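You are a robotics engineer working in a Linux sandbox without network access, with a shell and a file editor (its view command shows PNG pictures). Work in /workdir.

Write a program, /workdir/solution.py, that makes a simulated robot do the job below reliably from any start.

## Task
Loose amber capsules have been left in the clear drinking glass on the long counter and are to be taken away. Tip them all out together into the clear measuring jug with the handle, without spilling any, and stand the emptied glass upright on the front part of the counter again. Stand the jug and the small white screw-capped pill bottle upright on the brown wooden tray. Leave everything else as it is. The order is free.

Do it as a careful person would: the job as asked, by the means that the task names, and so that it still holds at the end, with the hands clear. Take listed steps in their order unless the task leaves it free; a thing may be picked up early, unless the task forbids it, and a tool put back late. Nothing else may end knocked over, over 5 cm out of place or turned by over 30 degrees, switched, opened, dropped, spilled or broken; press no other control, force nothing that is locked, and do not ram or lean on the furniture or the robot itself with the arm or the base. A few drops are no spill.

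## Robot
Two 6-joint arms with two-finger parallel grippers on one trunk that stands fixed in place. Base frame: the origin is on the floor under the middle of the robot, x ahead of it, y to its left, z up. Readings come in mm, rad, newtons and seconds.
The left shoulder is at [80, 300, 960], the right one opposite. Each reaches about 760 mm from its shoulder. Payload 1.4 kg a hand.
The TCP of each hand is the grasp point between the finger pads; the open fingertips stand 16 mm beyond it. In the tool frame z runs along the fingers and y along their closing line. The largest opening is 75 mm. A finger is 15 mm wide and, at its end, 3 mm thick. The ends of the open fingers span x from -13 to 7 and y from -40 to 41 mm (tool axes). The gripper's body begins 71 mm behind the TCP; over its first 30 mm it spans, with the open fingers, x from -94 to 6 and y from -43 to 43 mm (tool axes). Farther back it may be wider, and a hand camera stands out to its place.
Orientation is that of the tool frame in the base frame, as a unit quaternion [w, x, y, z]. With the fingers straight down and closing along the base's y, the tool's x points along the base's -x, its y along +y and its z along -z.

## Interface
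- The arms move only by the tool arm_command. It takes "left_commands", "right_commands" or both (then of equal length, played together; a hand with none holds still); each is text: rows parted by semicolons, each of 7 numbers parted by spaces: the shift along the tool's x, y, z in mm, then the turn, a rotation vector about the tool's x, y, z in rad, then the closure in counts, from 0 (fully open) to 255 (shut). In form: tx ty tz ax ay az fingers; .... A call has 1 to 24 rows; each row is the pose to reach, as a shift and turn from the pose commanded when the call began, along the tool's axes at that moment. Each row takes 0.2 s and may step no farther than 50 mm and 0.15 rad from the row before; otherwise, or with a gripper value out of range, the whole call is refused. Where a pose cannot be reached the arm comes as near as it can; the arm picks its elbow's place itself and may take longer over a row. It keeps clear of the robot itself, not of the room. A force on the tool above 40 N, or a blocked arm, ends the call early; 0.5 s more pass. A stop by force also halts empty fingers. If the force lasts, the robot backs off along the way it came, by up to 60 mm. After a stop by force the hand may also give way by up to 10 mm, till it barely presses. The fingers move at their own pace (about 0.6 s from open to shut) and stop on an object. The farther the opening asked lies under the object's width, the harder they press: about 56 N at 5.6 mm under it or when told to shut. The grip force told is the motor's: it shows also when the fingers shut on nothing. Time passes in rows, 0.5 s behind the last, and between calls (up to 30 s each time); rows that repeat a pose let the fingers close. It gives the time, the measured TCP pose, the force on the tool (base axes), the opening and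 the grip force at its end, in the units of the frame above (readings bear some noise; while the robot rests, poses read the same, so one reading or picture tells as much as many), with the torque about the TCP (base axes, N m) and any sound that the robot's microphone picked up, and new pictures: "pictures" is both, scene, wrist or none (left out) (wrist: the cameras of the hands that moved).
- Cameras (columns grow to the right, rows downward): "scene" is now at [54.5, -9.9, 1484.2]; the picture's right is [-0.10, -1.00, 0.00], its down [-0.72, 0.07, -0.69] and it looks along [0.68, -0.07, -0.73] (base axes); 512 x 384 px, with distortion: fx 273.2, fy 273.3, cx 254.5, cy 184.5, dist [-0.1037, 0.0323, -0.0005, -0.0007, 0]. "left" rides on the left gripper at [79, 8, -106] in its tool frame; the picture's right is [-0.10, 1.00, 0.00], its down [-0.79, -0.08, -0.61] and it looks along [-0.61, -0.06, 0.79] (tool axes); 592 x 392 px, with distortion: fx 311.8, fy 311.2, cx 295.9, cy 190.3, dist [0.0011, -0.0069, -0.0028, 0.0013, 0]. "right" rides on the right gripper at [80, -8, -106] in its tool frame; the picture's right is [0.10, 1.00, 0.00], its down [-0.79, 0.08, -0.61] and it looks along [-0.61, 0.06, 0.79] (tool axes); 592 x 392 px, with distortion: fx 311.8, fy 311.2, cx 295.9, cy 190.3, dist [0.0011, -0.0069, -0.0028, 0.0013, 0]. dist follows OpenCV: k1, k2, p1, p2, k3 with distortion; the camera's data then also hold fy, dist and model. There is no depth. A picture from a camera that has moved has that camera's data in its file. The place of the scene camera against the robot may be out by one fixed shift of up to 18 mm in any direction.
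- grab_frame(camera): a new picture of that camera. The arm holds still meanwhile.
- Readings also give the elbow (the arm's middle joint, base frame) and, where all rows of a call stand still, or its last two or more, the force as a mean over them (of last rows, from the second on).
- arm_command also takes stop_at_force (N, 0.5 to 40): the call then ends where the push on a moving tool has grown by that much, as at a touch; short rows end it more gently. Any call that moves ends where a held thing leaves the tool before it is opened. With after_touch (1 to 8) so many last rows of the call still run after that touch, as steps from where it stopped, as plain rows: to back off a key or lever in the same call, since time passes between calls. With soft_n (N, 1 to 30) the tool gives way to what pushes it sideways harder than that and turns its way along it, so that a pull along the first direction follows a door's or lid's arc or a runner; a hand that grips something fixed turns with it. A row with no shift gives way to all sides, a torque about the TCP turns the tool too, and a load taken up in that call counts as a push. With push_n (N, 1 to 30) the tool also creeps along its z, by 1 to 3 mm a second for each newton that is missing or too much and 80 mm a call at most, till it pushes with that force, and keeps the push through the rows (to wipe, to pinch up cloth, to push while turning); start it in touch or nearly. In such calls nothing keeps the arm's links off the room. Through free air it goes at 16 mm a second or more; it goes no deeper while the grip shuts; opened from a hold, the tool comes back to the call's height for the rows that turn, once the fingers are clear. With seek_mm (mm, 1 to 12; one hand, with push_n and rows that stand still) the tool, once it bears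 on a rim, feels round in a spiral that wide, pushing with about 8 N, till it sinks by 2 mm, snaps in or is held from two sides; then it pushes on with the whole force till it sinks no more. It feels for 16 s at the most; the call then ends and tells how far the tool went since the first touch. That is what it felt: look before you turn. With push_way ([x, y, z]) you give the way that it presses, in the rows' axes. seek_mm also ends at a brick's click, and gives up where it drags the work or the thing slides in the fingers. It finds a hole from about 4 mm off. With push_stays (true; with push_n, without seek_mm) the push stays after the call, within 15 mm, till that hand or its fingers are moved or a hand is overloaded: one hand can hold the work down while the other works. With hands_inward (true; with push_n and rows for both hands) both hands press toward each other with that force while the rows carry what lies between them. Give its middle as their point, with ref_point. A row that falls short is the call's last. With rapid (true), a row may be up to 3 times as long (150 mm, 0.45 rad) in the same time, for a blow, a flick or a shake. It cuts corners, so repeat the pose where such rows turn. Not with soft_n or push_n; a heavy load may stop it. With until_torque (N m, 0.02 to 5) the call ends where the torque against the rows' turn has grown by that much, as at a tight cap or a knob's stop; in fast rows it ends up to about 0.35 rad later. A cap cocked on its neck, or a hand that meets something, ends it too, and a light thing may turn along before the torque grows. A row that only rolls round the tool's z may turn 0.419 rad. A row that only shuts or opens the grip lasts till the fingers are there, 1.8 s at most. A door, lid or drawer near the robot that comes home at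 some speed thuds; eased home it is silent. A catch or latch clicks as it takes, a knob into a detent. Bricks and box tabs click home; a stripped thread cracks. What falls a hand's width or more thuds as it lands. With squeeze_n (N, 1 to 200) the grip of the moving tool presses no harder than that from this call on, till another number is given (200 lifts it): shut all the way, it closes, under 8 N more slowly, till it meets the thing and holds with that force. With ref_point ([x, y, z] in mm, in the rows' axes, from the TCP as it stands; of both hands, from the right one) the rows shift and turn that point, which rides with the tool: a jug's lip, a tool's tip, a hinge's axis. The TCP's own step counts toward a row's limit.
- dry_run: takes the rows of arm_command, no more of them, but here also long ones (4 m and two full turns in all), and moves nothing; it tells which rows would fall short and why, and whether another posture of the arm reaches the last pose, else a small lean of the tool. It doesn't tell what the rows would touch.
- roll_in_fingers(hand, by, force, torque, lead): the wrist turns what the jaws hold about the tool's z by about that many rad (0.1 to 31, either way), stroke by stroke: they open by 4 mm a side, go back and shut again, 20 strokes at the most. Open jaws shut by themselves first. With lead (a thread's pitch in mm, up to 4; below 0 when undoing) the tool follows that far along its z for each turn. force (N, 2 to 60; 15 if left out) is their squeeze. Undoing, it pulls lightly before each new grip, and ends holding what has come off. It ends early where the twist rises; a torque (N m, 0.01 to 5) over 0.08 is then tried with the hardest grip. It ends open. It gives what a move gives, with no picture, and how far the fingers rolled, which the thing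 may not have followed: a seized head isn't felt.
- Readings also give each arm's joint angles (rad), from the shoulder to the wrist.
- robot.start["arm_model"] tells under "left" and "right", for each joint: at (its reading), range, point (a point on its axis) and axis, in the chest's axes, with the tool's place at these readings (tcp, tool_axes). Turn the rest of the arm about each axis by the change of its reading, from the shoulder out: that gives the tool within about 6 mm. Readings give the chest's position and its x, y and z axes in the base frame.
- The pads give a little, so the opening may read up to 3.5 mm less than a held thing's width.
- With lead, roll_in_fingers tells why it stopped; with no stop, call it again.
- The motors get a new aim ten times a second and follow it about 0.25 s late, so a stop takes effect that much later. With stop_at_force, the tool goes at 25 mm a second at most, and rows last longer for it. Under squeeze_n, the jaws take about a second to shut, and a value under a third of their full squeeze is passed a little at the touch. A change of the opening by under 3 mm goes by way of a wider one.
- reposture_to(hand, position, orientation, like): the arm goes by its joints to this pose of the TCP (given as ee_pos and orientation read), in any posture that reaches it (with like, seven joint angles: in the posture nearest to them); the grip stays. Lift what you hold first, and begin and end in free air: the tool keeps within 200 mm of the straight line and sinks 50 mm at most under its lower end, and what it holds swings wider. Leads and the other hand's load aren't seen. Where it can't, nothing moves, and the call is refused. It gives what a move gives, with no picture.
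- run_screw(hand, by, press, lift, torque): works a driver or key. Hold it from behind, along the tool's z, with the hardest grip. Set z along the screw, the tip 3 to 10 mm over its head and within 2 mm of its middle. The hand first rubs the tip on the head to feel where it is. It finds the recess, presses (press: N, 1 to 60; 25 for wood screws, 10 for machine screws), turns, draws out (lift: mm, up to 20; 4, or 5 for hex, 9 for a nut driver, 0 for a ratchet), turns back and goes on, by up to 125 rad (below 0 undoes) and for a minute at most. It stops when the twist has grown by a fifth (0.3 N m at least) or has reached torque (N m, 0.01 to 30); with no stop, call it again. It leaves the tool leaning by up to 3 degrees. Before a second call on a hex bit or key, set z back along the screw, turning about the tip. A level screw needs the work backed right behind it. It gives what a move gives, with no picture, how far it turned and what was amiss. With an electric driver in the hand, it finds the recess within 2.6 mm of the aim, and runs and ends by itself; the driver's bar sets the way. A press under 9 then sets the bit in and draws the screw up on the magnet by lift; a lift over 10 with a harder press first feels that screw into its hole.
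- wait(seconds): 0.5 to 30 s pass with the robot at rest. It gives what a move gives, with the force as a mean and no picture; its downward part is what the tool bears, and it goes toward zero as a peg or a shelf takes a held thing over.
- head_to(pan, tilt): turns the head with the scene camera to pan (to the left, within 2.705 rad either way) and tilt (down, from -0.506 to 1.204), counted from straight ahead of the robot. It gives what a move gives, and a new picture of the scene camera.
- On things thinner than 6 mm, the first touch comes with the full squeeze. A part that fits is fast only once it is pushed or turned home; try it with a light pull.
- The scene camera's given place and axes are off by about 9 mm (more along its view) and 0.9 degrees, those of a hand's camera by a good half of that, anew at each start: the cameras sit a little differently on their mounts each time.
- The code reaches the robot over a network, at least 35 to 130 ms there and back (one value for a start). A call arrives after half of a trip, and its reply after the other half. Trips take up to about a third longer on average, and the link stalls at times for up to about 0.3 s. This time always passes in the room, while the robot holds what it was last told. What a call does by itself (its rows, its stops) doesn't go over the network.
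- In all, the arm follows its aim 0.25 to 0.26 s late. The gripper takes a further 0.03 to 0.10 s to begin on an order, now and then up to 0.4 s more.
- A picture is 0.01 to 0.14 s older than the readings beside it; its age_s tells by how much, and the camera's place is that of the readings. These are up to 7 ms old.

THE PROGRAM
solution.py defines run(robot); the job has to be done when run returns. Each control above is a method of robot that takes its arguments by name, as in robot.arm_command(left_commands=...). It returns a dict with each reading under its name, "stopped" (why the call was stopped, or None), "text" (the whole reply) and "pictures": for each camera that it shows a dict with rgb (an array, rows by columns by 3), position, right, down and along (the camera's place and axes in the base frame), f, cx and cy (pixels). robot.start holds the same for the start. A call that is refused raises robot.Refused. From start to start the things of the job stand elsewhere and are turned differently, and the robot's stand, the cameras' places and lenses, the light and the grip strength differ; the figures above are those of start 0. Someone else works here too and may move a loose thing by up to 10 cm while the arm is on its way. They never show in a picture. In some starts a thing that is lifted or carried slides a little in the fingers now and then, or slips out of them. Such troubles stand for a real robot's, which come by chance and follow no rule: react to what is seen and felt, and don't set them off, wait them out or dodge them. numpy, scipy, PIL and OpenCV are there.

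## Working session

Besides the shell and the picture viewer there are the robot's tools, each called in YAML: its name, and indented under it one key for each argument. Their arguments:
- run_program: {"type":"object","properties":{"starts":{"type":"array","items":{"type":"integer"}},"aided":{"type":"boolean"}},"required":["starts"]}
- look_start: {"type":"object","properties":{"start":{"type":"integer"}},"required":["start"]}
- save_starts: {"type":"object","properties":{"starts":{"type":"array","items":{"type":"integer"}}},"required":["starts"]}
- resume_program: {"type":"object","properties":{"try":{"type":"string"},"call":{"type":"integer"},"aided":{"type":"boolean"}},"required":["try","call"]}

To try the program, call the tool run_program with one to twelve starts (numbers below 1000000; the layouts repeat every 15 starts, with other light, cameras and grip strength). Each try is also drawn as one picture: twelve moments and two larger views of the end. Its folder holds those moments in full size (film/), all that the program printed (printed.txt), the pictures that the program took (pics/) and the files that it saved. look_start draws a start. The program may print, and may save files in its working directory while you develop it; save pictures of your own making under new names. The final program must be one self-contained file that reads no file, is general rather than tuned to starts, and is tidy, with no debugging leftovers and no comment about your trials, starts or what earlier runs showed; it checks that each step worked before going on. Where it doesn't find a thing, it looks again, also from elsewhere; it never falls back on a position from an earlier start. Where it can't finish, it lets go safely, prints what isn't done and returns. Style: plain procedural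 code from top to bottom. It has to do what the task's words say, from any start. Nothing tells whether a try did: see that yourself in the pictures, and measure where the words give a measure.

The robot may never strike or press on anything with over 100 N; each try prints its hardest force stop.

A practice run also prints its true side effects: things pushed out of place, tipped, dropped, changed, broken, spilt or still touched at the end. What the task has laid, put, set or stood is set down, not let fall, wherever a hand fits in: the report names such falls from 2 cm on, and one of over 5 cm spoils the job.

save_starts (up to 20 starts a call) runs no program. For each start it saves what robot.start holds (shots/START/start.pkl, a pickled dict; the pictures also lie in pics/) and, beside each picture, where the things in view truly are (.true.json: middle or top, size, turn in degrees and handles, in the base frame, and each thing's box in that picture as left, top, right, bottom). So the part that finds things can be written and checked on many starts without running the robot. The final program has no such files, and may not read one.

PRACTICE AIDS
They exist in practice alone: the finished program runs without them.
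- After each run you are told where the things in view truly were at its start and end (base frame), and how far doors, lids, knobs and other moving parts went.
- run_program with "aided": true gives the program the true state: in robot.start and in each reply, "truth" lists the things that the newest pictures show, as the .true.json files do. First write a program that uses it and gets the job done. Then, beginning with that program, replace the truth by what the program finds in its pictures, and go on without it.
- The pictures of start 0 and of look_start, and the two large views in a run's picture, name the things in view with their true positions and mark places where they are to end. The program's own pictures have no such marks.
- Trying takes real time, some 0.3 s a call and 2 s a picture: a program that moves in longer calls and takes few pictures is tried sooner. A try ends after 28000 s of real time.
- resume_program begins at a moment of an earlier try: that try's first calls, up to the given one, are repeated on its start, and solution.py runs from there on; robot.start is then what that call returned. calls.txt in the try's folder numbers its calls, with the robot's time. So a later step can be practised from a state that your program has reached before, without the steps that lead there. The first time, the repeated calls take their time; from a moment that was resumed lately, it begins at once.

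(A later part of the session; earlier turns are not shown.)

```bash
cd /workdir; sed -n 1,300p dev/p4.py
```

```text
# ---------------------------------------------------------------- the things, and looking for them

COUNTER_HEIGHT = 860.0
SEARCH_AREA = [340, -520], [740, 600]
SURVEY = np.array([[20, -15, 0, 80, -15, 15], [25, 20, -30, 80, -40, 100], [-5, -25, -15, 70, 20, 100],
                   [-36, 0, 5, 55, 52, 85], [-30, 0, -10, 80, 15, -30], [-6, 25, -20, 45, -55, -90],
                   [15, 10, -18, 72, -35, -47], [-52, 4, -14, 80, 58, 88]]) * DEG
SURVEY_STOPS = [(k, k) for k in range(6)] + [(6, 6), (7, 6), (6, 7)]


def new_hold(merit, pitch, tcp, lean=0.0):
    """A way to hold a thing: its foot and axes in the tool's axes. The TCP is given as ahead, left and up."""
    R = turn(0, lean * DEG) @ facing(0.0, pitch * DEG)
    return SimpleNamespace(merit=merit, foot=-np.array(tcp, float) @ R, axes=R.T)


def new_thing(name, shape, side, least, **more):
    """A round thing. Least is the agreement from which it counts as seen."""
    heights = np.linspace(0, side[0][-1], 4)
    hull = np.vstack([ring(z, r, 14)[:, :3] for z, r in zip(heights, np.interp(heights, *side))])
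    posts = [(0, max(side[1]), side[0][-1])] + more.pop("posts", [])
    hull = np.vstack([hull] + [[[out + np.sign(out) * r, 0, z] for z in (50, 100, tall)] for out, r, tall in posts[1:]])
    return SimpleNamespace(name=name, shape=shape, least=least, hull=hull, posts=posts, pose=None, hand=None,
                           sure=False, liked=None, **more)


def new_state(start):
    state = SimpleNamespace(reply=start, views=[], poured=False, pours=0, caution=1.0,
                            counter=np.array([400, 0, COUNTER_HEIGHT, 0, 0, 0]))
    state.mounts = {hand: nominal_mount(start, hand) for hand in SIDE}
    state.errors = {hand: np.zeros(12) for hand in SIDE}
    state.widest = {hand: start[hand + "_opening"] for hand in SIDE}
    state.aim, state.goal = ({hand: read_joints(start, hand) for hand in SIDE} for _ in range(2))
    state.sag, state.way = ({hand: np.zeros(6) for hand in SIDE} for _ in range(2))
    state.closure = {hand: 0 for hand in SIDE}
    state.glass = new_thing("glass", FULL_GLASS, GLASS_SIDE, 0.13, opening=75, widths=(60, 74.5), standoff=[-80, 0, 12],
                            holds=[new_hold(merit, pitch, [-9, 0, 43]) for merit, pitch in ((0, 31), (-0.3, 36), (-0.8, 43))])
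    state.bottle = new_thing("bottle", BOTTLE, BOTTLE_SIDE, 0.15, opening=75, widths=(38, 56), standoff=[-65, 0, 30],
                             holds=[new_hold(merit, pitch, [-3, 0, 47])
                                    for merit, pitch in ((-0.5, 31), (-0.2, 38), (0, 46), (-0.2, 56))])
    state.jug = new_thing("jug", JUG, JUG_SIDE, 0.12, opening=48, widths=(0.6, 12), standoff=[-40, 0, 70],
                          posts=[(72, 14, 146), (HANDLE_OUT, 13, 146), (-58, 14, 145)],
                          holds=[new_hold(merit, pitch, [4, 56 * side, 123], -3.7 * side) for side in (1, -1)
                                 for merit, pitch in ((-0.6, 28), (-0.2, 37), (0, 46), (0, 56))])
    state.tray = SimpleNamespace(name="tray", shape=TRAY, least=0.35, hull=TRAY.lines[::4, :3], pose=None, hand=None,
                                 sure=False)
    return state


def standing(state):
    return [thing for thing in (state.tray, state.jug, state.bottle, state.glass) if thing.hand is None]


def pose_points(pose, points):
    return pose[:3] + points @ pose_axes(pose).T


def snap(robot, state, hand):
    return new_view(hand, robot.grab_frame(camera=hand)["pictures"][hand], state.reply)


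def photograph(robot, state, hands):
    return [prepare(state, snap(robot, state, hand)) for hand in hands]


def survey(robot, state):
    """Look over the counter from high above with both hands, and calibrate the arms from it."""
    follow(robot, state, {hand: straight(hand, q, shifted(hand, q, 100 * UP)) for hand, q in state.goal.items()})
    for hand in SIDE:
        state.aim[hand] = state.goal[hand] = np.array([0, -15, 5, 80, 0, 0]) * DEG
        p, R = forward(hand, state.aim[hand])[:2]
        state.reply = robot.reposture_to(hand=hand, position=p.tolist(),
                                         orientation=np.roll(Rotation.from_matrix(R).as_quat(), 1).tolist())
    views = []
    for stops, change in ((SURVEY_STOPS, 0), (SURVEY_STOPS[::-1], np.array([5, -4, -4, -3, -4, -10]) * DEG)):
        for stop in stops:
            goals = {hand: (SURVEY[k] + change) * MIRROR[hand] for hand, k in zip(SIDE, stop)}
            paths = {hand: swing(state.goal[hand], q) for hand, q in goals.items() if np.abs(q - state.goal[hand]).max() > 0.01}
            follow(robot, state, paths)
            views += [snap(robot, state, hand) for hand in paths if not any(
                view.hand == hand and np.abs(read_joints(view.reply, hand) - goals[hand]).max() < 0.04 for view in views)]
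        if calibrate(state, views):
            break
    else:
        raise Trouble("the arms can't be calibrated from the pictures")
    for hand in SIDE:
        state.goal[hand] = state.goal[hand] + state.errors[hand][:6] + bend(hand, state.goal[hand])
    views = [prepare(state, view) for view in views]
    state.lookouts = {view.hand: lookouts(state, view) for view in views[:2]}
    pose = search(TRAY, views, *SEARCH_AREA, COUNTER_HEIGHT)[0]
    state.tray.pose = refine(TRAY, views, pose, upright_steps(TRAY, 3, 4))[0]
    state.counter = search(COUNTER_EDGE, views, [260, 0], [560, 0], state.tray.pose[2])[0]
    state.counter[1:3] = 0, state.tray.pose[2]
    for thing in (state.jug, state.bottle, state.glass):
        thing.pose = search(thing.shape, views, *SEARCH_AREA, state.counter[2])[0]
    state.views = views


def lookouts(state, view):
    """A stock of postures to look from, with the camera's place and axes in each."""
    q = np.random.default_rng(0).uniform([-70, -35, -45, -10, -65, -105], [40, 50, 40, 82, 65, 105], (60000, 6))
    q = q * DEG * MIRROR[view.hand]
    p, R = forward(view.hand, q)[:2]
    place, axes = mount(state, view.hand)
    keep = (p[:, 2] > COUNTER_HEIGHT + 130) & (p[:, 0] > 230) & (p[:, 2] < COUNTER_HEIGHT + 430)
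    clear = cv2.erode(view.edges[0][..., 2], np.ones((21, 21)))
    return SimpleNamespace(q=q[keep], place=(p + R @ place)[keep], axes=(R @ axes)[keep], clear=clear, view=view)


def go_and_watch(robot, state, hand, points, others=None, earlier=()):
    """Bring a free hand to where it sees the points well, from another side than the earlier views.

    Others are the postures that the other arm will take meanwhile, the one for the picture first."""
    stock, middle = state.lookouts[hand], points.mean(0)
    others = state.goal[OTHER[hand]][None] if others is None else others
    points = points[::1 + len(points) // 16]
    local = (points - stock.place[:, None]) @ stock.axes
    away = stock.place - middle
    merit = 4 * (sample(stock.clear, pixels(stock.view, local)) * (local[..., 2] > 0)).mean(1)
    merit += np.minimum(unit(away)[:, 2], 0.75) * 3.5 - np.abs(length(away) - 310) / 170
    merit -= 0.15 * np.abs(stock.q - state.goal[hand]).max(1)
    for view in earlier:
        merit -= 2 * np.maximum(0, 0.6 - length(unit(away) - unit(view.place - middle)))
    best = np.argsort(-merit)[:500]
    best = best[room_gap(state, *arm_balls(hand, stock.q[best], 75)) > 40]
    best = best[arm_gap(hand, stock.q[best], np.vstack([others, state.goal[OTHER[hand]]])) > ARMS_APART + 30] if len(best) else best
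    centres, radii = arm_balls(OTHER[hand], others[0], 75)
    rays, to_balls = points - stock.place[best, None], centres - stock.place[best, None]
    along = np.clip(unit(rays) @ np.swapaxes(to_balls, 1, 2), 0, length(rays)[..., None])
    hidden = ((to_balls ** 2).sum(-1)[:, None] - along ** 2 < radii ** 2).any(-1).mean(-1)
    for k in best[np.argsort(4 * hidden - merit[best])[:4]]:
        path = route(state, hand, stock.q[k])
        if path is not None:
            follow(robot, state, {hand: path})
            return True
    return False


def find_handle(state, views):
    yaw = np.arange(0, 360, 3) * DEG
    poses = np.c_[state.jug.pose[:3] + HANDLE_OUT * turn(2, yaw)[..., 0], 0 * yaw, 0 * yaw, yaw]
    scores = agreement(HANDLE, views, poses, 2.0)[0]
    best = scores.argmax()
    sure = scores[best] > scores[np.cos(yaw - yaw[best]) < 0.9].max() + 0.04
    if sure:
        state.jug.pose[5] = yaw[best]
    note("handle", yaw[best] / DEG, scores[best], scores[np.cos(yaw - yaw[best]) < 0.9].max())
    return sure


def floor_under(state, point):
    on_tray = (np.abs(in_frame(state.tray.pose, point)[:2]) < TRAY_HALF).all()
    return state.counter[2] + TRAY_FLOOR * on_tray


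def update(state, thing, views, reach=125):
    """Find a standing thing again, where it was or nearby. Returns how many pictures' worth show it."""
    pose, score, seen = refine(thing.shape, views, thing.pose, upright_steps(thing.shape, 3, 1.5))
    if seen < 0.4:
        return 0
    if score < 1.6 * thing.least or not thing.sure:
        height = state.counter[2] if thing is state.tray else floor_under(state, pose[:3])
        other = search(thing.shape, views, pose[:2] - reach, pose[:2] + reach, height)
        note("     other", other[0][:3] - pose[:3], other[1], other[2])
        free = all(length(other[0][:2] - t.pose[:2]) > 50 for t in standing(state) if t not in (thing, state.tray))
        if free and other[1] > 1.3 * score + 0.02:
            pose, score, seen = other
    note("  ", thing.name, pose[:3] - thing.pose[:3], score, seen)
    if score < thing.least and seen < 0.8:
        return 0
    if score < thing.least or length(pose[:2] - thing.pose[:2]) > 14:
        thing.sure = False
    if score >= thing.least:
        thing.pose = pose if thing is state.tray else np.r_[pose[:5], thing.pose[5]]
    return seen * (score >= thing.least)


def notice(state, views, *needed):
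    """Update all standing things from new pictures. The needed ones must be seen where they were."""
    state.views = views
    for thing in standing(state):
        if not update(state, thing, views) and thing in needed:
            thing.sure = False
    for thing in needed:
        if not thing.sure:
            raise Trouble(f"the {thing.name} isn't seen where it was")


def look_for(robot, state, thing):
    """Make sure where a thing stands, with more pictures from other sides until it is clear."""
    free = [hand for hand in SIDE if not held_by(state, hand)]
    for attempt in range(8):
        if state.views:
            seen = update(state, thing, state.views, 125 if attempt < 4 else 400)
            if seen > 1.3 and (thing is not state.jug or find_handle(state, state.views) or attempt >= 4):
                note("found", thing.name, thing.pose[:3], thing.pose[5] / DEG)
                thing.sure = True
                return
        points = pose_points(thing.pose, thing.hull * (1 if attempt < 3 else [2, 2, 1]))
        hand = max(free, key=lambda hand: SIDE[hand] * (thing.pose[1] + 170 * (-1) ** attempt))
        if go_and_watch(robot, state, hand, points, earlier=state.views):
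            state.views = state.views[-5:] + photograph(robot, state, [hand])
    raise Trouble(f"the {thing.name} isn't seen standing upright")


def look_round(robot, state):
    """Look for all things whose places are in doubt."""
    for thing in standing(state):
        if not thing.sure:
            look_for(robot, state, thing)


# ---------------------------------------------------------------- picking up and setting down

HEADINGS = np.arange(-60, 61, 10) * DEG
LIFT = 45.0


def bearings(hold):
    """The directions ahead, left and up of a held thing, in the tool's axes."""
    up = hold.axes[:, 2]
    ahead = unit(UP - up[2] * up)
    return np.array([ahead, np.cross(up, ahead), up])


def stance_angles(hand, thing, hold, foot, heading):
    """Joint angles with the thing held upright on its foot, halfway back, stood off, and lifted."""
    R = turn(2, heading) @ bearings(hold)
    back = turn(2, heading) @ np.array(thing.standoff, float)
    shifts = np.stack([0 * back, 0.5 * back, back, 0 * back + LIFT * UP], -2)
    return inverse(hand, (foot - R @ hold.foot)[..., None, :] + shifts, R[..., None, :, :])


def best_stance(state, hand, thing, hold, spots=None, heading=None):
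    """The best heading to pick a thing up with or, given spots (x, y, z, merit), to set it down with."""
    picking = spots is None
    spots = np.repeat(np.r_[thing.pose[:3], 0][None] if picking else spots, len(HEADINGS), 0)
    offsets = np.resize(HEADINGS, len(spots))
    headings = offsets + np.arctan2(spots[:, 1] - 300 * SIDE[hand], spots[:, 0] - 60)
    if heading is not None:
        headings = heading + offsets / 4
    q = stance_angles(hand, thing, hold, spots[:, :3], headings)
    room = slack(state, hand, q).min(1)
    fit = np.flatnonzero(room > 3 * DEG)
    if not len(fit):
        return None
    scene = state if picking else imagined(state, thing, hand=hand)
    gap = room_gap(scene, *arm_balls(hand, q[fit], thing.opening), grasped=thing).min(1)
    if not picking:
        resting = shifted(hand, q[fit, 0], 12 * UP)
        gap = np.minimum(gap, 2 * load_gap(scene, hand, resting, thing, hold))
    merit = (spots[fit, 3] - np.maximum(0, 2 - room[fit] / (7 * DEG)) - np.maximum(0, 3 - gap / 7)
             - np.abs(offsets[fit]) - 100 * (gap < 5))
    k = fit[merit.argmax()]
    if merit.max() < -50:
        return None
    return SimpleNamespace(hand=hand, hold=hold, foot=spots[k, :3], heading=headings[k], q=q[k], merit=merit.max())


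def imagined(state, thing, **changes):
    """The state as it would be if one thing were different."""
    return SimpleNamespace(**{**vars(state), thing.name: SimpleNamespace(**{**vars(thing), **changes})})


def hold_at(thing, hand, q):
    p, R = forward(hand, q)[:2]
    return SimpleNamespace(foot=(thing.pose[:3] - p) @ R, axes=R.T @ pose_axes(thing.pose))


def tray_spots(state, thing):
    room = TRAY_HALF[0] - TRAY_WALL - thing.posts[0][1] - 12
    along = np.linspace(-room, room, 11)
    return np.c_[pose_points(state.tray.pose, np.c_[along, 0 * along, 0 * along + TRAY_FLOOR]), 0 * along]


def counter_spots(state, thing, liked):
    """Spots on the front part of the counter, best near the liked one and away from the other things."""
    x, y = np.meshgrid(np.arange(75, 196, 30), np.arange(-150, 451, 40))
    spots = pose_points(state.counter, np.c_[x.ravel(), y.ravel(), 0 * x.ravel()])
    gap = room_gap(imagined(state, thing, hand="left"), spots[:, None] + 32 * UP, 0.0, floor=False)
    off_tray = (np.abs(in_frame(state.tray.pose, spots)[:, :2]) - TRAY_HALF).max(1)
    merit = -length(spots[:, :2] - liked[:2]) / 120 - np.maximum(0, 130 - gap) / 40
    spots = np.c_[spots, merit][np.minimum(gap, off_tray) > thing.posts[0][1] + 25]
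    return spots[np.argsort(-spots[:, 3])[:24]]


def pose_in_hand(state, thing, q=None):
    p, R = tool_pose(state, thing.hand) if q is None else forward(thing.hand, q)[:2]
    return np.r_[p + R @ thing.hold.foot, Rotation.from_matrix(R @ thing.hold.axes).as_euler("XYZ")]


def watch_with_both(robot, state, hand, points, postures):
    """Take the working hand to the first of its postures, and the other one to where it sees the points.

    Returns the hands whose pictures are of use."""
    travel(robot, state, hand, postures[0])
    if go_and_watch(robot, state, OTHER[hand], points, postures):
        return [hand, OTHER[hand]]
```

```bash
cd /workdir; sed -n 300,600p dev/p4.py
```

```text
        return [hand, OTHER[hand]]
    park(robot, state, OTHER[hand])
    return [hand]


def check_grip(state, thing):
    width = state.reply[thing.hand + "_opening"]
    if not thing.widths[0] < width < thing.widths[1]:
        raise Trouble(f"the {thing.name} isn't in the fingers, which are {width} mm apart")


def measure_hold(state, thing, views):
    """See how a thing sits in the fingers, in which it may have slid or swung."""
    check_grip(state, thing)
    p, R = tool_pose(state, thing.hand)
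    pose = pose_in_hand(state, thing)
    across = unit(R[:, 1] * [1, 1, 0])
    ahead = np.cross(across, UP)
    swings = [2.5 * DEG * across] + [1.5 * DEG * ahead] * (thing is state.jug)
    steps = np.array([np.r_[2 * ahead, 0, 0, 0], np.r_[3 * UP, 0, 0, 0]]
                     + [np.r_[np.cross(axis, pose[:3] - p), axis] for axis in swings])
    fits = [refine(thing.shape, views, pose - [0, 0, slid, 0, 0, 0], steps, 8) for slid in (0, 9, 18, 27)]
    found, score, seen = max(fits, key=lambda fit: fit[1] * (1 - length(fit[0][:3] - pose[:3]) / 150))
    note("hold", thing.name, (found[:3] - pose[:3]) @ np.array([ahead, across, UP]).T, found[3:5] / DEG, [f[1] for f in fits], seen)
    if score > 0.7 * thing.least:
        thing.hold = SimpleNamespace(foot=(found[:3] - p) @ R, axes=R.T @ pose_axes(found))


def pick_up(robot, state, thing, plan):
    hand = plan.hand
    note("pick", thing.name, hand, plan.heading / DEG, plan.q[0] / DEG, plan.merit)
    inward = -turn(2, plan.heading)[:, 0]
    above = [shifted(hand, plan.q[2], 120 * UP + back * inward) for back in (0, 40, 80, 120) if thing is not state.jug]
    above = [q for q in above if slack(state, hand, q) > 0.03 and room_gap(state, *arm_balls(hand, q, 75)) > 20][:1]
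    hands = watch_with_both(robot, state, hand, pose_points(thing.pose, thing.hull), np.array(above + list(plan.q[[2, 1, 0, 3]])))
    if above:
        notice(state, photograph(robot, state, hands[-1:]), thing)
        travel(robot, state, hand, plan.q[2])
    settle(robot, state, hand)
    views = photograph(robot, state, hands)
    notice(state, views, thing)
    if thing is not state.jug:
        thing.pose = refine(thing.shape, views[:1], thing.pose, np.r_[2 * np.cross(inward, UP), 0, 0, 0][None])[0]
    q = stance_angles(hand, thing, plan.hold, thing.pose[:3], plan.heading)
    note("  final", thing.pose[:3], thing.pose[:3] - plan.foot)
    if slack(state, hand, q).min() <= 0 or room_gap(state, *arm_balls(hand, q, thing.opening), grasped=thing).min() < 0:
        raise Trouble(f"the way to the {thing.name} is no longer clear")
    state.views, thing.sure = [], False
    if thing.opening < 75:
        set_fingers(robot, state, hand, thing.opening)
    for goal in q[1::-1]:
        slide(robot, state, hand, goal)
        settle(robot, state, hand, (3, 1.2, 3))
        note("  miss", (tool_pose(state, hand)[0] - forward(hand, goal)[0]) @ turn(2, plan.heading))
    thing.hand, thing.hold = hand, hold_at(thing, hand, q[0])
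    set_fingers(robot, state, hand, 0)
    note("  width", state.reply[hand + "_opening"], state.reply[hand + "_grasp_force"])
    check_grip(state, thing)
    note("  closed", thing.name, len(photograph(robot, state, [hand])))
    slide(robot, state, hand, q[3], 40.0)
    note("  width", state.reply[hand + "_opening"], state.reply[hand + "_grasp_force"])
    measure_hold(state, thing, photograph(robot, state, hands))


def let_go(robot, state, thing):
    """Open the fingers and draw the hand back from the thing."""
    hand = thing.hand
    thing.pose = pose_in_hand(state, thing) * [1, 1, 1, 0, 0, 1]
    thing.pose[2], thing.hand = floor_under(state, thing.pose[:3]), None
    state.views = []
    set_fingers(robot, state, hand, thing.opening)
    ahead = forward(hand, state.goal[hand])[1][:, 2]
    back = turn(2, np.arctan2(ahead[1], ahead[0])) @ thing.standoff
    slide(robot, state, hand, shifted(hand, state.goal[hand], back), 60.0)
    if thing.opening < 75:
        set_fingers(robot, state, hand, 75)


def set_down(robot, state, thing):
    hand = thing.hand
    plan = best_stance(state, hand, thing, thing.hold, spots_for(state, thing))
    if plan is None:
        raise Trouble(f"there is no room within reach for the {thing.name}")
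    note("put", thing.name, hand, plan.foot, plan.heading / DEG, plan.q[0] / DEG, plan.merit)
    onto_tray = plan.foot[2] > state.counter[2] + TRAY_FLOOR / 2
    points = np.vstack([plan.foot + thing.hull[:14] * 1.6, pose_points(pose_in_hand(state, thing, plan.q[3]), thing.hull[::2])])
    views = photograph(robot, state, watch_with_both(robot, state, hand, points, plan.q[[3, 0, 1, 2]]))
    measure_hold(state, thing, views)
    notice(state, views, *[state.tray] * int(onto_tray))
    spots = spots_for(state, thing)
    plan = best_stance(state, hand, thing, thing.hold, spots[length(spots[:, :3] - plan.foot) < 15], plan.heading)
    if plan is None:
        raise Trouble(f"the spot for the {thing.name} is no longer free")
    slide(robot, state, hand, plan.q[3])
    settle(robot, state, hand)
    slide(robot, state, hand, shifted(hand, plan.q[0], 10 * UP), 40.0)
    settle(robot, state, hand)
    slide(robot, state, hand, shifted(hand, plan.q[0], -5 * UP), 18.0)
    note("  down", plan.foot, pose_in_hand(state, thing)[:3] - plan.foot, state.reply[hand + "_wrist_force"])
    let_go(robot, state, thing)


# ---------------------------------------------------------------- pouring

TILTS = np.array([0, 20, 40, 55, 70, 82, 94, 106, 118, 128]) * DEG


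def pour_postures(state, hand, hold, tilt, caution):
    """Postures with the glass tilted that far and its lip as low over the jug as it can be, and their costs."""
    flowing = tilt > 75 * DEG
    # The capsules must leave over the side of the glass that is turned away from the gripper.
    sides = np.linspace(-1, 1, 19) * (57 - 4 * caution if flowing else 110)
    towards, side = [a.ravel() * DEG for a in np.meshgrid(np.arange(0, 360, 5), sides)]
    R = turn(2, towards) @ turn(1, tilt) @ turn(2, -side) @ bearings(hold)
    lip = hold.foot + turn(2, side) @ [GLASS_SIDE[1][-1], 0, GLASS_SIDE[0][-1]] @ bearings(hold)
    short = np.interp(tilt, [60 * DEG, 90 * DEG, 125 * DEG], [28, 20, 10])
    p = state.jug.pose[:3] + JUG_SIDE[0][-1] * UP - short * turn(2, towards)[..., 0] - apply(R, lip)
    scene = imagined(state, state.glass, hand=hand)
    waiting, postures, costs = np.arange(len(p)), [], []
    for height in (16, 23, 31, 40, 52) if flowing else 100 * np.cos(tilt) + np.array([20, 38, 60]):
        q = inverse(hand, p[waiting] + height * UP, R[waiting])
        room = slack(state, hand, q) - (2 + 2 * caution) * DEG
        waiting, q, room = waiting[room > 0], q[room > 0], room[room > 0]
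        if len(q):
            gap = np.minimum(room_gap(scene, *arm_balls(hand, q, 72)), load_gap(scene, hand, q, state.glass, hold))
            clear = gap > np.interp(tilt, [40 * DEG, 82 * DEG], [28, 10]) + caution
            postures += list(q[clear])
            costs += list(height / 150 * flowing + np.maximum(0, 0.3 - room[clear] / (25 * DEG)))
            waiting = waiting[~clear]
    return np.array(postures).reshape(-1, 6), np.array(costs)


def plan_pour(state, hand, hold, caution=0.0):
    """One posture for each tilt, chosen so that the arm moves smoothly through them."""
    paths = total = None
    for tilt in TILTS[::-1]:
        q, cost = pour_postures(state, hand, hold, tilt, caution)
        if not len(q):
            return None, np.inf
        if paths is None:
            paths, total = q[:, None], cost
            continue
        steps = cdist(paths[:, 0] * [2, 2, 2, 1, 1, 1], q * [2, 2, 2, 1, 1, 1])
        totals = total[:, None] + 2 * steps ** 2 + 100 * (steps > 0.75)
        paths, total = np.concatenate([q[:, None], paths[totals.argmin(0)]], 1), totals.min(0) + cost
    total += 0.3 * length(q[:, 4:])
    return (paths[total.argmin()], total.min()) if total.min() < 100 else (None, np.inf)


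def capsules_in(pose, views):
    """How much of the floor of an upright vessel looks amber in all pictures, and in how many it is seen."""
    points = pose_points(pose, np.vstack([ring(17, r, n)[:, :3] for r, n in ((0, 1), (7, 6), (14, 12), (21, 18))]))
    found = np.array([sample(view.colours, project(view, points)[None])[0] for view in views])
    amber = np.where(found[..., 3] > 0.5, found[..., 0], 1).min(0) * (found[..., 3] > 0.5).any(0)
    return amber.sum(), found[..., 3].mean(1).sum()


def pour(robot, state):
    """Tip the held glass out into the jug, if the arm can do so from where the jug stands."""
    glass, jug, hand = state.glass, state.jug, state.glass.hand
    path = plan_pour(state, hand, glass.hold)[0]
    if path is None:
        state.caution += 0.5
        return
    points = np.vstack([pose_points(jug.pose, jug.hull), pose_points(pose_in_hand(state, glass, path[0]), glass.hull[::2])])
    hands = watch_with_both(robot, state, hand, points, path)
    views = photograph(robot, state, hands)
    measure_hold(state, glass, views)
    notice(state, views, jug)
    path = plan_pour(state, hand, glass.hold)[0]
    if path is None or arm_gap(hand, path, state.goal[OTHER[hand]][None]).min() < ARMS_APART:
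        raise Trouble("the way for tipping the glass has changed")
    note("pour", jug.pose[:3], path[[0, 4, -1]].ravel() / DEG)
    legs = [swing(a, b) for a, b in zip(path, path[1:])]
    travel(robot, state, hand, path[0])
    follow(robot, state, {hand: np.vstack(legs[:4])}, 130.0)
    try:
        settle(robot, state, hand, (4, 4, 4))
        check_grip(state, glass)
        notice(state, photograph(robot, state, hands), jug)
    except Trouble:
        follow(robot, state, {hand: np.vstack(legs[:4])[::-1]}, 130.0)
        raise
    follow(robot, state, {hand: np.vstack(legs[4:])}, 60.0)
    robot.wait(seconds=0.5)
    follow(robot, state, {hand: np.vstack(legs)[::-1]}, 170.0)
    views = photograph(robot, state, hands)
    left = capsules_in(pose_in_hand(state, glass), views)
    note("left in glass", left)
    if left[0] < 1.5:
        state.poured, glass.shape = True, GLASS


# ---------------------------------------------------------------- the job

def is_on_tray(state, thing):
    inside = TRAY_HALF - TRAY_WALL - np.abs(in_frame(state.tray.pose, thing.pose[:3])[:2])
    return inside.min() > thing.shape.flank[0, 1] - 5


def is_in_place(state, thing):
    if thing is state.glass:
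        return state.poured and 45 < in_frame(state.counter, thing.pose[:3])[0] < 235
    return is_on_tray(state, thing)


def spots_for(state, thing):
    """Where a thing may go next: on the tray if its time has come, else on the counter."""
    spots = counter_spots(state, thing, thing.liked)
    if thing is state.glass or not state.poured:
        return spots
    on_tray = tray_spots(state, thing) + [0, 0, 0, 15]
    if thing is state.jug and not is_on_tray(state, state.bottle):
        for spot in on_tray:
            scene = imagined(state, thing, hand=None, pose=np.r_[spot[:3], 0, 0, 0], posts=[(0, 100, 145)])
            puts = {hand: best_stance(scene, hand, state.bottle, state.bottle.holds[1], tray_spots(state, state.bottle))
                    for hand in SIDE}
            spot[3] += max([put.merit - (SIDE[hand] * state.bottle.pose[1] < 0) for hand, put in puts.items() if put], default=-8)
    return np.vstack([on_tray, spots])


def plan_pick(state, thing):
    """The best pick-up after which the thing can be poured from or set down well."""
    spots, plans = spots_for(state, thing), []
    for hand in SIDE:
        for hold in thing.holds:
            pick = best_stance(state, hand, thing, hold)
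            if pick and thing is state.glass and not state.poured:
                pick.merit += hold.merit - 0.5 * plan_pour(state, hand, hold, state.caution)[1]
                plans += [pick] * int(np.isfinite(pick.merit))
            elif pick and (put := best_stance(state, hand, thing, hold_at(thing, hand, pick.q[0]), spots)):
                pick.merit += hold.merit + put.merit
                plans.append(pick)
    return max(plans, key=lambda plan: plan.merit, default=None)


def make_room(state, thing):
    """Another thing that can be moved so that this one can be dealt with, and how to pick that one up."""
    middle = pose_points(state.counter, np.array([115.0, 0, 0]))
    for other in (state.bottle, state.jug, state.glass):
        for side in (420, 20, 280, -100, 150) if other is not thing and not is_on_tray(state, other) else ():
            other.liked = middle + [0, side, 0]
            spots = counter_spots(state, other, other.liked)
            if len(spots) and plan_pick(imagined(state, other, pose=np.r_[spots[0, :3], other.pose[3:]]), thing):
                if plan := plan_pick(state, other):
                    return other, plan
    thing.sure = False
    raise Trouble(f"the {thing.name} can't be reached")


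def next_step(robot, state):
    """Deal with one thing. Returns True once all are seen in their places."""
    things = state.glass, state.jug, state.bottle
    thing = next((thing for thing in things if thing.hand), None)
    if thing and not thing.widths[0] < state.reply[thing.hand + "_opening"] < thing.widths[1]:
        let_go(robot, state, thing)
        thing = None
    look_round(robot, state)
    if thing is None:
        thing = next((thing for thing in things if not is_in_place(state, thing)), None)
        if thing is None:
            return True
        between_arms = pose_points(state.counter, np.array([105.0, 0, 0]))
        thing.liked = thing.pose[:3] if thing is state.glass else between_arms
        plan = plan_pick(state, thing)
        if plan is None:
            thing, plan = make_room(state, thing)
        pick_up(robot, state, thing, plan)
    for attempt in range(2):
        if thing is state.glass and not state.poured:
            pour(robot, state)
    set_down(robot, state, thing)
    return False


def run(robot):
    state = new_state(robot.start)
    survey(robot, state)
    note("counter", state.counter, [state.errors[hand][:6] / DEG for hand in SIDE])
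    keep(state)
    for step in range(9):
        try:
            if next_step(robot, state):
                print("All done.")
                break
        except (Trouble, robot.Refused) as trouble:
            print("Trying again:", trouble)
            note("TROUBLE", trouble)
    for hand in SIDE:
        try:
            park(robot, state, hand)
        except (Trouble, robot.Refused) as trouble:
            print(trouble)
```

```bash
cd /workdir; cat dev/ld.py dev/ed.py dev/t26.py dev/t27.py dev/t29.py dev/t30.py dev/t25.py; ls runs; nproc; free -g
```

```text
import pickle,time,sys,glob
def load(parts):
    g=sys._getframe(1).f_globals
    src=''.join(open(f'/workdir/dev/p{k}.py').read() for k in parts)
    exec(compile(src,'sol','exec'),g)
    g['np'].set_printoptions(precision=2,suppress=True,linewidth=170)
def heat(m,x0,y0,step,k):
    import numpy as np,cv2
    im=cv2.applyColorMap((np.clip(m/m.max(),0,1)*255).astype(np.uint8)[::-1],cv2.COLORMAP_INFERNO)
    im=cv2.resize(im,None,fx=k*step,fy=k*step,interpolation=cv2.INTER_LINEAR);H,W=im.shape[:2]
    for x in range(-200,400,10):
        u=int((x-x0+step/2)*k)
        if 0<=u<W: im[::4,u]=200;cv2.putText(im,str(x),(u+1,H-3),0,.35,(255,255,255))
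    for y in range(-200,400,10):
        v=H-1-int((y-y0+step/2)*k)
        if 0<=v<H: im[v,::4]=200;cv2.putText(im,str(y),(0,v),0,.35,(255,255,255))
    cv2.putText(im,'%.2f'%m.max(),(W-40,12),0,.4,(0,255,0));return im
def row(ims):
    import numpy as np
    H=max(i.shape[0] for i in ims);return np.hstack([np.pad(i,((H-i.shape[0],0),(0,4),(0,0))) for i in ims])
def crop(g,v,shape,pose,size=300,contrast=1.0,draw=True,centre=50,span=95):
    import numpy as np,cv2
    c=pose[:3]+g['pose_axes'](pose)[:,2]*centre;uv=g['project'](v,c);loc=(c-v.place)@v.axes;h=span*v.focal[0]/max(loc[2],30);k=size/2/h
    M=np.array([[k,0,size/2-k*uv[0]],[0,k,size/2-k*uv[1]]])
    im=cv2.warpAffine(v.rgb,M,(size,size),flags=cv2.INTER_CUBIC).astype(np.float32)
    if contrast!=1: m=np.median(im.reshape(-1,3),0);im=(im-m)*contrast+150
    im=np.clip(im,0,255).astype(np.uint8)
    if draw:
        P,T,ok=g['outline'](shape,v,pose[None,:3],g['pose_axes'](pose[None]))
        for p in g['pixels'](v,P[0][ok[0]]): cv2.circle(im,tuple(np.clip((p@M[:,:2].T+M[:,2])*8,-1e6,1e6).astype(int)),7,(255,0,0),-1,cv2.LINE_AA,3)
    return im[::-1,::-1].copy()
def sheet(ims,cols,name='/workdir/tmp/m.png'):
    import numpy as np,cv2
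    ims=list(ims)+[0*ims[0]]*(-len(ims)%cols)
    cv2.imwrite(name,np.vstack([np.hstack(ims[k:k+cols]) for k in range(0,len(ims),cols)])[...,::-1])
def replay(g,run):
    """state and views of a logged try; view.call is the call number"""
    import numpy as np
    st,log,T=pickle.load(open(f'/workdir/runs/{run}/log.pkl','rb'))
    S=g['new_state'](st);V=[];r=st
    if T: S.errors=T['errors'];S.counter=T['counter']
    for k,(n,kw,x) in enumerate(log):
        if 'time_s' in x and 'left_opening' in x: r={a:b for a,b in x.items() if a!='pictures'}
        for h in ('left','right'):
            if h in x.get('pictures',{}):
                v=g['new_view'](h,x['pictures'][h],r);v.call=k+1;v.place,v.axes=g['camera_pose'](S,h,r);V.append(v)
    return S,V,log
def label(im,t):
    import cv2
    im=im.copy();cv2.putText(im,t,(4,16),0,.55,(255,0,0),2);return im
def sub(f,*pairs):
    s=open(f).read()
    for a,b in zip(pairs[::2],pairs[1::2]):
        assert s.count(a)==1,(f,a,s.count(a))
        s=s.replace(a,b)
    open(f,'w').write(s)
def between(f,a,b,new):
    s=open(f).read();assert s.count(a)==1,(a,s.count(a));i=s.index(a);j=s.index(b,i) if b else len(s);open(f,'w').write(s[:i]+new+s[j:])
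from ld import *
load('1234')
# truth timeline and hold errors
NAMES={'glass':'tooth glass','jug':'measuring jug','bottle':'pill bottle','tray':'wooden tray'}
def truth_at(log,k,name,back=2):
    for j in range(k-1,max(k-1-back,-1),-1):
        for t in log[j][2].get('truth') or []:
            if t.get('name')==name: return t
if __name__=='__main__':
  st,log,T=pickle.load(open(f'/workdir/runs/{sys.argv[1]}/log.pkl','rb'))
  print([x for x in log[4][2]['truth'] if 'jug' in x['name']])
  for n in NAMES:
    last=None
    for k in range(1,len(log)+1):
        t=truth_at(log,k,NAMES[n],1)
        if t:
            v=np.r_[t.get('centre',t.get('middle')),t['size'],t['yaw']]
            if last is None or np.abs(v-last).max()>2: print(n,k,v.round().astype(int),end='; ')
            last=v
    print()
from ld import *
load('1234')
def qpose(r,h): return np.array(r[h+'_ee_pos']),Rotation.from_quat(np.roll(r[h+'_orientation'],-1)).as_matrix()
def series(run):
    st,log,T=pickle.load(open(f'/workdir/runs/{run}/log.pkl','rb'))
    out={h:[] for h in SIDE};aim={h:forward(h,read_joints(st,h))[:2] for h in SIDE}
    for k,(n,kw,r) in enumerate(log):
        if n=='reposture_to':
            aim[kw['hand']]=np.array(kw['position']),Rotation.from_quat(np.roll(kw['orientation'],-1)).as_matrix()
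        if n!='arm_command': continue
        for h in SIDE:
            if h+'_commands' not in kw: continue
            rows=np.array([[float(v) for v in x.split()] for x in kw[h+'_commands'].split(';')])
            p0,R0=aim[h];P=p0+rows[:,:3]@R0.T;R=R0@spin(rows[:,3:6]);aim[h]=P[-1],R[-1]
            bad=bool(r['stopped']) or 'out of reach' in r['text']
            out[h].append(dict(k=k+1,aims=inverse(h,P,R),q=read_joints(r,h),bad=bad,op=r[h+'_opening'],cl=rows[-1,6],F=r[h+'_wrist_force'],t=r['time_s']))
            if bad: aim[h]=forward(h,read_joints(r,h))[:2]
    return out
if __name__=='__main__':
    D={s:series(s) for s in ['008_start%d'%k for k in (0,3,4,5,7,8)]+['007_start4','006_start1']}
    pickle.dump(D,open('../tmp/ser.pkl','wb'))
    np.set_printoptions(precision=2,suppress=True,linewidth=200,floatmode='fixed',sign=' ')
    prev=None
    for d in D['008_start5']['right']:
        if 94<d['k']<128: print(d['k'],len(d['aims']),'%5.1f'%d['op'],'daim',(d['aims'][-1]-prev['aims'][-1])/DEG,'read-aim',(d['q']-d['aims'][-1])/DEG,d['F'])
        prev=d
from ld import *
load('1234')
from scipy.optimize import least_squares
np.set_printoptions(precision=2,suppress=True,linewidth=200,floatmode='fixed',sign=' ')
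D=pickle.load(open('../tmp/ser.pkl','rb'))
def own(h,q):
    p,R,points,axes=forward(h,q)
    centres=np.vstack([(points[:-1]+points[1:])/2,p+R@[-44,0,-100]]);w=np.outer([0,1.5,1.0,.5,.4,.6],-9.81*UP)
    return np.array([np.cross(centres[j:]-points[j],w[j:]).sum(0)@axes[j]/1000 for j in range(6)])
rows=[]
for ri,run in enumerate(list(D)[:6]):
  H=pickle.load(open(f'/workdir/runs/{run}/log.pkl','rb'))[2]['holds']
  for h in SIDE:
    L=D[run][h]
    for a,b in zip(L,L[1:]):
        if b['bad'] or a['bad'] or (run=='008_start4' and b['k']>130) or (run=='008_start5' and b['k']>(116 if h=='right' else 79)) or (run=='008_start7' and 100<b['k']<115): continue
        kind=0;tl=np.zeros(6)
        if b['cl']>200:
            if a['cl']<200: continue
            x=min([x for x in H if x['hand']==h],key=lambda x:abs(x['call']-b['k']));kind={'glass':1+(not x['full']),'bottle':3,'jug':4}[x['name']]
            p,R,points,axes=forward(h,b['q']);com=p+R@(x['before']['foot']+x['before']['axes']@([5,0,62] if kind==4 else [0,0,42]))
            tl=(np.cross(com-points,-UP)*axes).sum(-1)/1000
        tq=own(h,b['q']);A=np.vstack([a['aims'][-1],b['aims']])
        for j in range(6):
            mv=(b['q'][j]-a['q'][j])/DEG;last=(A[-1,j]-A[max(-5,-len(A)),j])/DEG
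            if abs(mv)>.1 and (len(A)<5 or abs(last)>.3 and last*mv>0):
                rows.append([ri,SIDE[h],j,np.sign(mv),tq[j],tl[j],kind,(b['q'][j]-A[-1,j])/DEG,len(A)<5,abs(last),b['k']])
X=np.array(rows);J=X[:,2].astype(int)
def model(x,X,J):
    W=np.r_[0,x[:4]][X[:,6].astype(int)];c=np.r_[[x[4]]*3,[5.7]*3][J]
    return c*W*X[:,5]-X[:,3]*(x[5:11][J]+x[11:17][J]*np.abs(X[:,4]+W*X[:,5]))
x0=np.r_[2.6,2.4,1.3,1.5,.72,[.2]*6,[.05]*6]
for name,m in (('slow',(X[:,9]<2)&(X[:,8]==0)),('short',X[:,8]==1),('mid',(X[:,9]>2)&(X[:,9]<6)),('fast',X[:,9]>6),('all',X[:,9]>-1)):
    x=least_squares(lambda x:np.r_[model(x,X[m],J[m])-X[m,7],.05*(x-x0)],x0,loss='soft_l1',f_scale=.15).x;e=X[m,7]-model(x,X[m],J[m])
    print(name,m.sum(),'W',x[:4],'c %.2f'%x[4],'f',x[5:11],'ft',x[11:],'\n    rms',np.array([e[J[m]==j].std() for j in range(6)]),'by kind',np.array([e[X[m,6]==k].std() for k in range(5)]))
for ri in range(6):
    m=(X[:,0]==ri);o=[]
    for s in (1,-1):
        mm=m&(X[:,1]==s);fr=-X[mm,3]*(x[5:11][J[mm]]+x[11:17][J[mm]]*np.abs(X[mm,4]));ld=model(x,X[mm],J[mm])-fr
        o.append(np.array([1+np.sum(((X[mm,7]-fr-ld)*fr)[J[mm]==j])/np.sum(fr[J[mm]==j]**2) for j in range(6)]))
    e=X[:,7]-model(x,X,J);print(ri,'friction factor',*o,'J4 load resid',np.array([e[m&(J==3)&(X[:,6]==k)].mean() for k in (1,2,3,4)]))
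L=D['008_start4']['left'];print([(d['k'],d['op']) for d in L if 124<d['k']<146])
for run in list(D)[:6]: print(run,[(h[0],[d['op'] for d in D[run][h] if d['cl']>200 and d['op']>60]) for h in SIDE])
from t26 import *
import re
np.set_printoptions(precision=1,suppress=True,linewidth=200,floatmode='fixed',sign=' ')
def tru(log,k,n,back=2):
    t=truth_at(log,k,NAMES[n],back)
    if t is None: return None,None
    c=np.array(t['centre'],float)
    if n=='jug': c-=16*turn(2,t['yaw']*DEG)[:,0]
    return c,t
def frame(run,log):
    """rigid map truth -> mine from the first 'found' notes"""
    txt=open(f'/workdir/runs/{run}/notes.txt').read();A=[];B=[]
    for n in NAMES:
        m=re.search(r'#(\d+) found %s \[(.*?)\]'%n,txt);B.append([float(v) for v in m.group(2).split()][:2]);A.append(tru(log,30,n,30)[0][:2])
    A,B=np.array(A),np.array(B);a,b=A-A.mean(0),B-B.mean(0);yaw=np.arctan2((a[:,0]*b[:,1]-a[:,1]*b[:,0]).sum(),(a*b).sum());R=turn(2,yaw)
    t=np.r_[B.mean(0),0]-R@np.r_[A.mean(0),0]
    return (lambda p:R@p+t),yaw,t,B-(np.c_[A,[0]*4]@R.T+t)[:,:2]
MID={'glass':50,'jug':72.5,'bottle':48}
if __name__=='__main__':
  for run in sys.argv[1:]:
    S,V,log=replay(globals(),run);T=pickle.load(open(f'/workdir/runs/{run}/log.pkl','rb'))[2];f,yaw,t,res=frame(run,log)
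    print(run,'yaw %.1f'%(yaw/DEG),t,'resid',res.ravel())
    for h in T['holds'][:9]:
        v=[v for v in V if v.call<=h['call']][-1];p,R=tool_pose(S,h['hand'],v.reply);c,tt=tru(log,h['call'],h['name'])
        B=R@bearings(SimpleNamespace(**h['before'])).T
        e=[(p+R@(x['foot']+x['axes'][:,2]*MID[h['name']])-f(c))@B for x in (h['before'],h['after'])]
        tl=[np.degrees(np.arccos((R@x['axes'])[2,2])) for x in (h['before'],h['after'])]
        print('  ',h['call'],h['name'],h['hand'][0],'w',v.reply[h['hand']+'_opening'],'err before',e[0],'after',e[1],'tilt before %.0f after %.0f true'%tuple(tl),tt['tilt'],'foot z',tt['foot_top_z'][0])
from ld import *
load('1234')
S,V,log=replay(globals(),sys.argv[1])
print([(v.call,v.hand[0]) for v in V])
want=[int(a) for a in sys.argv[2].split(',')]
sheet([label(v.rgb[::-1,::-1],f'{v.call} {v.hand}') for v in V if v.call in want],2)
002_start0
003_start0
004_start0
004_start6
004_start9
005_start0
005_start12
005_start13
005_start2
006_start1
006_start6
007_start3
007_start4
007_start5
007_start7
008_start0
008_start3
008_start4
008_start5
008_start7
008_start8
2
               total        used        free      shared  buff/cache   available
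Mem:               3           0           3           0           0           3
Swap:              0           0           0
```

View /workdir/start0/pics/000_scene.png

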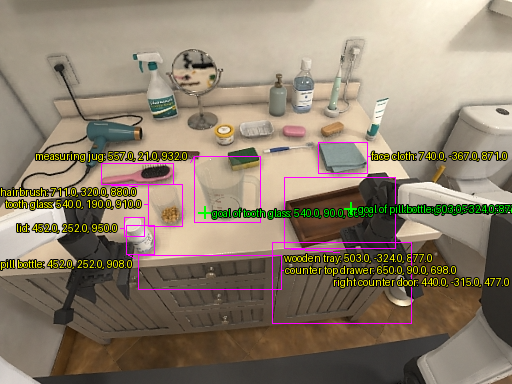

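```bash
cd /workdir; ls runs/008_start5 runs/008_start5/film; cat runs/008_start5/notes.txt | cut -c1-170 | tail -60; tail -5 runs/008_start5/calls.txt | cut -c1-300
```

```text
runs/008_start5:
calls.txt
film
film.png
log.pkl
notes.txt
pics
printed.txt
solution.py

runs/008_start5/film:
00_0s.png
01_28s.png
02_79s.png
03_104s.png
04_133s.png
05_164s.png
06_209s.png
07_251s.png
08_314s.png
09_389s.png
10_460s.png
11_545s.png
#188 found jug [ 353.7 -261.   865.2] 264.00
#188 pick jug right 37.56 [ -9.   -3.3  18.5  49.8  24.1 -34.6] 14.06
#196    tray [-10.1   2.   -1.3] 0.61 1.36
#196      other [126.7  48.9  -9.6] 0.07 1.55
#196    jug [126.6  45.4 -10.7] 0.07 1.55
#196    bottle [ 1.   1.  -1.7] 0.39 0.88
#196      other [-0.1 -0.5  0.2] 0.15 1.00
#196    glass [1.9 6.7 1.5] 0.15 1.00
#196 TROUBLE the jug isn't seen where it was
#196      other [126.7  48.9  -9.6] 0.07 1.55
#196    jug [126.6  45.4 -10.7] 0.07 1.55
#198      other [-47.3  -7.3  -7. ] 0.08 2.02
#198    jug [-47.4 -10.5  -7.7] 0.08 2.02
#201      other [132.7  45.6  -5.5] 0.09 3.41
#201    jug [132.7  42.3  -6.7] 0.09 3.41
#203      other [-46.5  -7.   -7.9] 0.06 3.75
#203    jug [-1.7 -2.1  1.7] 0.04 4.05
#205      other [-125.   239.6  -11. ] 0.11 0.79
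#205    jug [-127.8  235.7   -8.2] 0.11 0.79
#207      other [-131.7  205.1   -7.9] 0.09 1.07
#207    jug [-135.   206.7   -9.4] 0.09 1.07
#209      other [ 356.8 -100.7   -3.7] 0.09 2.05
#209    jug [354.2 -99.1  -6.4] 0.09 2.05
#211      other [ 357.9 -107.6   -7.9] 0.09 2.61
#211    jug [356.1 -97.7  -8.2] 0.09 2.61
#213 TROUBLE the jug isn't seen standing upright
#213      other [-102.1  -76.8   -3.1] 0.07 3.09
#213    jug [-102.2  -73.    -6.2] 0.07 3.09
#215      other [-109.5  -93.7  -14.8] 0.07 2.57
#215    jug [-119.3  -86.1   -8.4] 0.07 2.57
#218      other [-103.8  -66.   -15.2] 0.06 3.09
#218    jug [-113.8  -58.6   -8.8] 0.06 3.09
#220      other [132.3  39.2  -2.6] 0.08 5.52
#220    jug [132.8  43.   -6.4] 0.08 5.52
#222      other [ 129.6 -354.5   -9.8] 0.12 0.45
#222    jug [ 129.6 -351.3   -7.1] 0.12 0.45
#224      other [134.7  39.4  -2.7] 0.08 5.50
#224    jug [131.4  41.9  -5. ] 0.08 5.50
#226      other [ -26.6 -344.9   -3.1] 0.11 0.35
#226    jug [ -29.5 -346.4   -5.8] 0.11 0.35
#229      other [   0.7 -364.5   -5.5] 0.11 0.29
#229    jug [  -2.2 -365.9   -8.1] 0.11 0.29
#231 TROUBLE the jug isn't seen standing upright
#231      other [127.1  45.4  -6.1] 0.06 5.07
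#231    jug [-2.7  4.3 -0.3] 0.03 5.02
#233      other [-129.3  -78.6   -7. ] 0.07 2.42
#233    jug [-132.2  -73.9   -8.5] 0.07 2.42
#236      other [-130.6  -75.    -9.3] 0.09 1.65
#236    jug [-132.2  -74.8   -8.2] 0.09 1.65
#238      other [120.8  44.1  -7.7] 0.07 5.17
#238    jug [-3.   0.9  2.2] 0.04 5.09
#240      other [ 130.1 -352.7   -5.2] 0.10 0.45
#240    jug [ 126.6 -350.9   -8.7] 0.10 0.45
#242      other [  12.9 -268.3   -2.9] 0.10 0.51
#242    jug [   9.5 -266.1   -6.6] 0.10 0.51
#244      other [ -28.2 -346.3  -10. ] 0.10 0.34
#244    jug [ -31.5 -345.2  -13.4] 0.10 0.34
#247      other [ -10.4 -355.2   -2.9] 0.10 0.30
#247    jug [ -13.7 -357.    -4.5] 0.10 0.30
#249 TROUBLE the jug isn't seen standing upright
247 532.6 s grab_frame
248 538.0 s arm_command
249 538.1 s grab_frame
250 542.4 s arm_command
251 545.4 s arm_command
```

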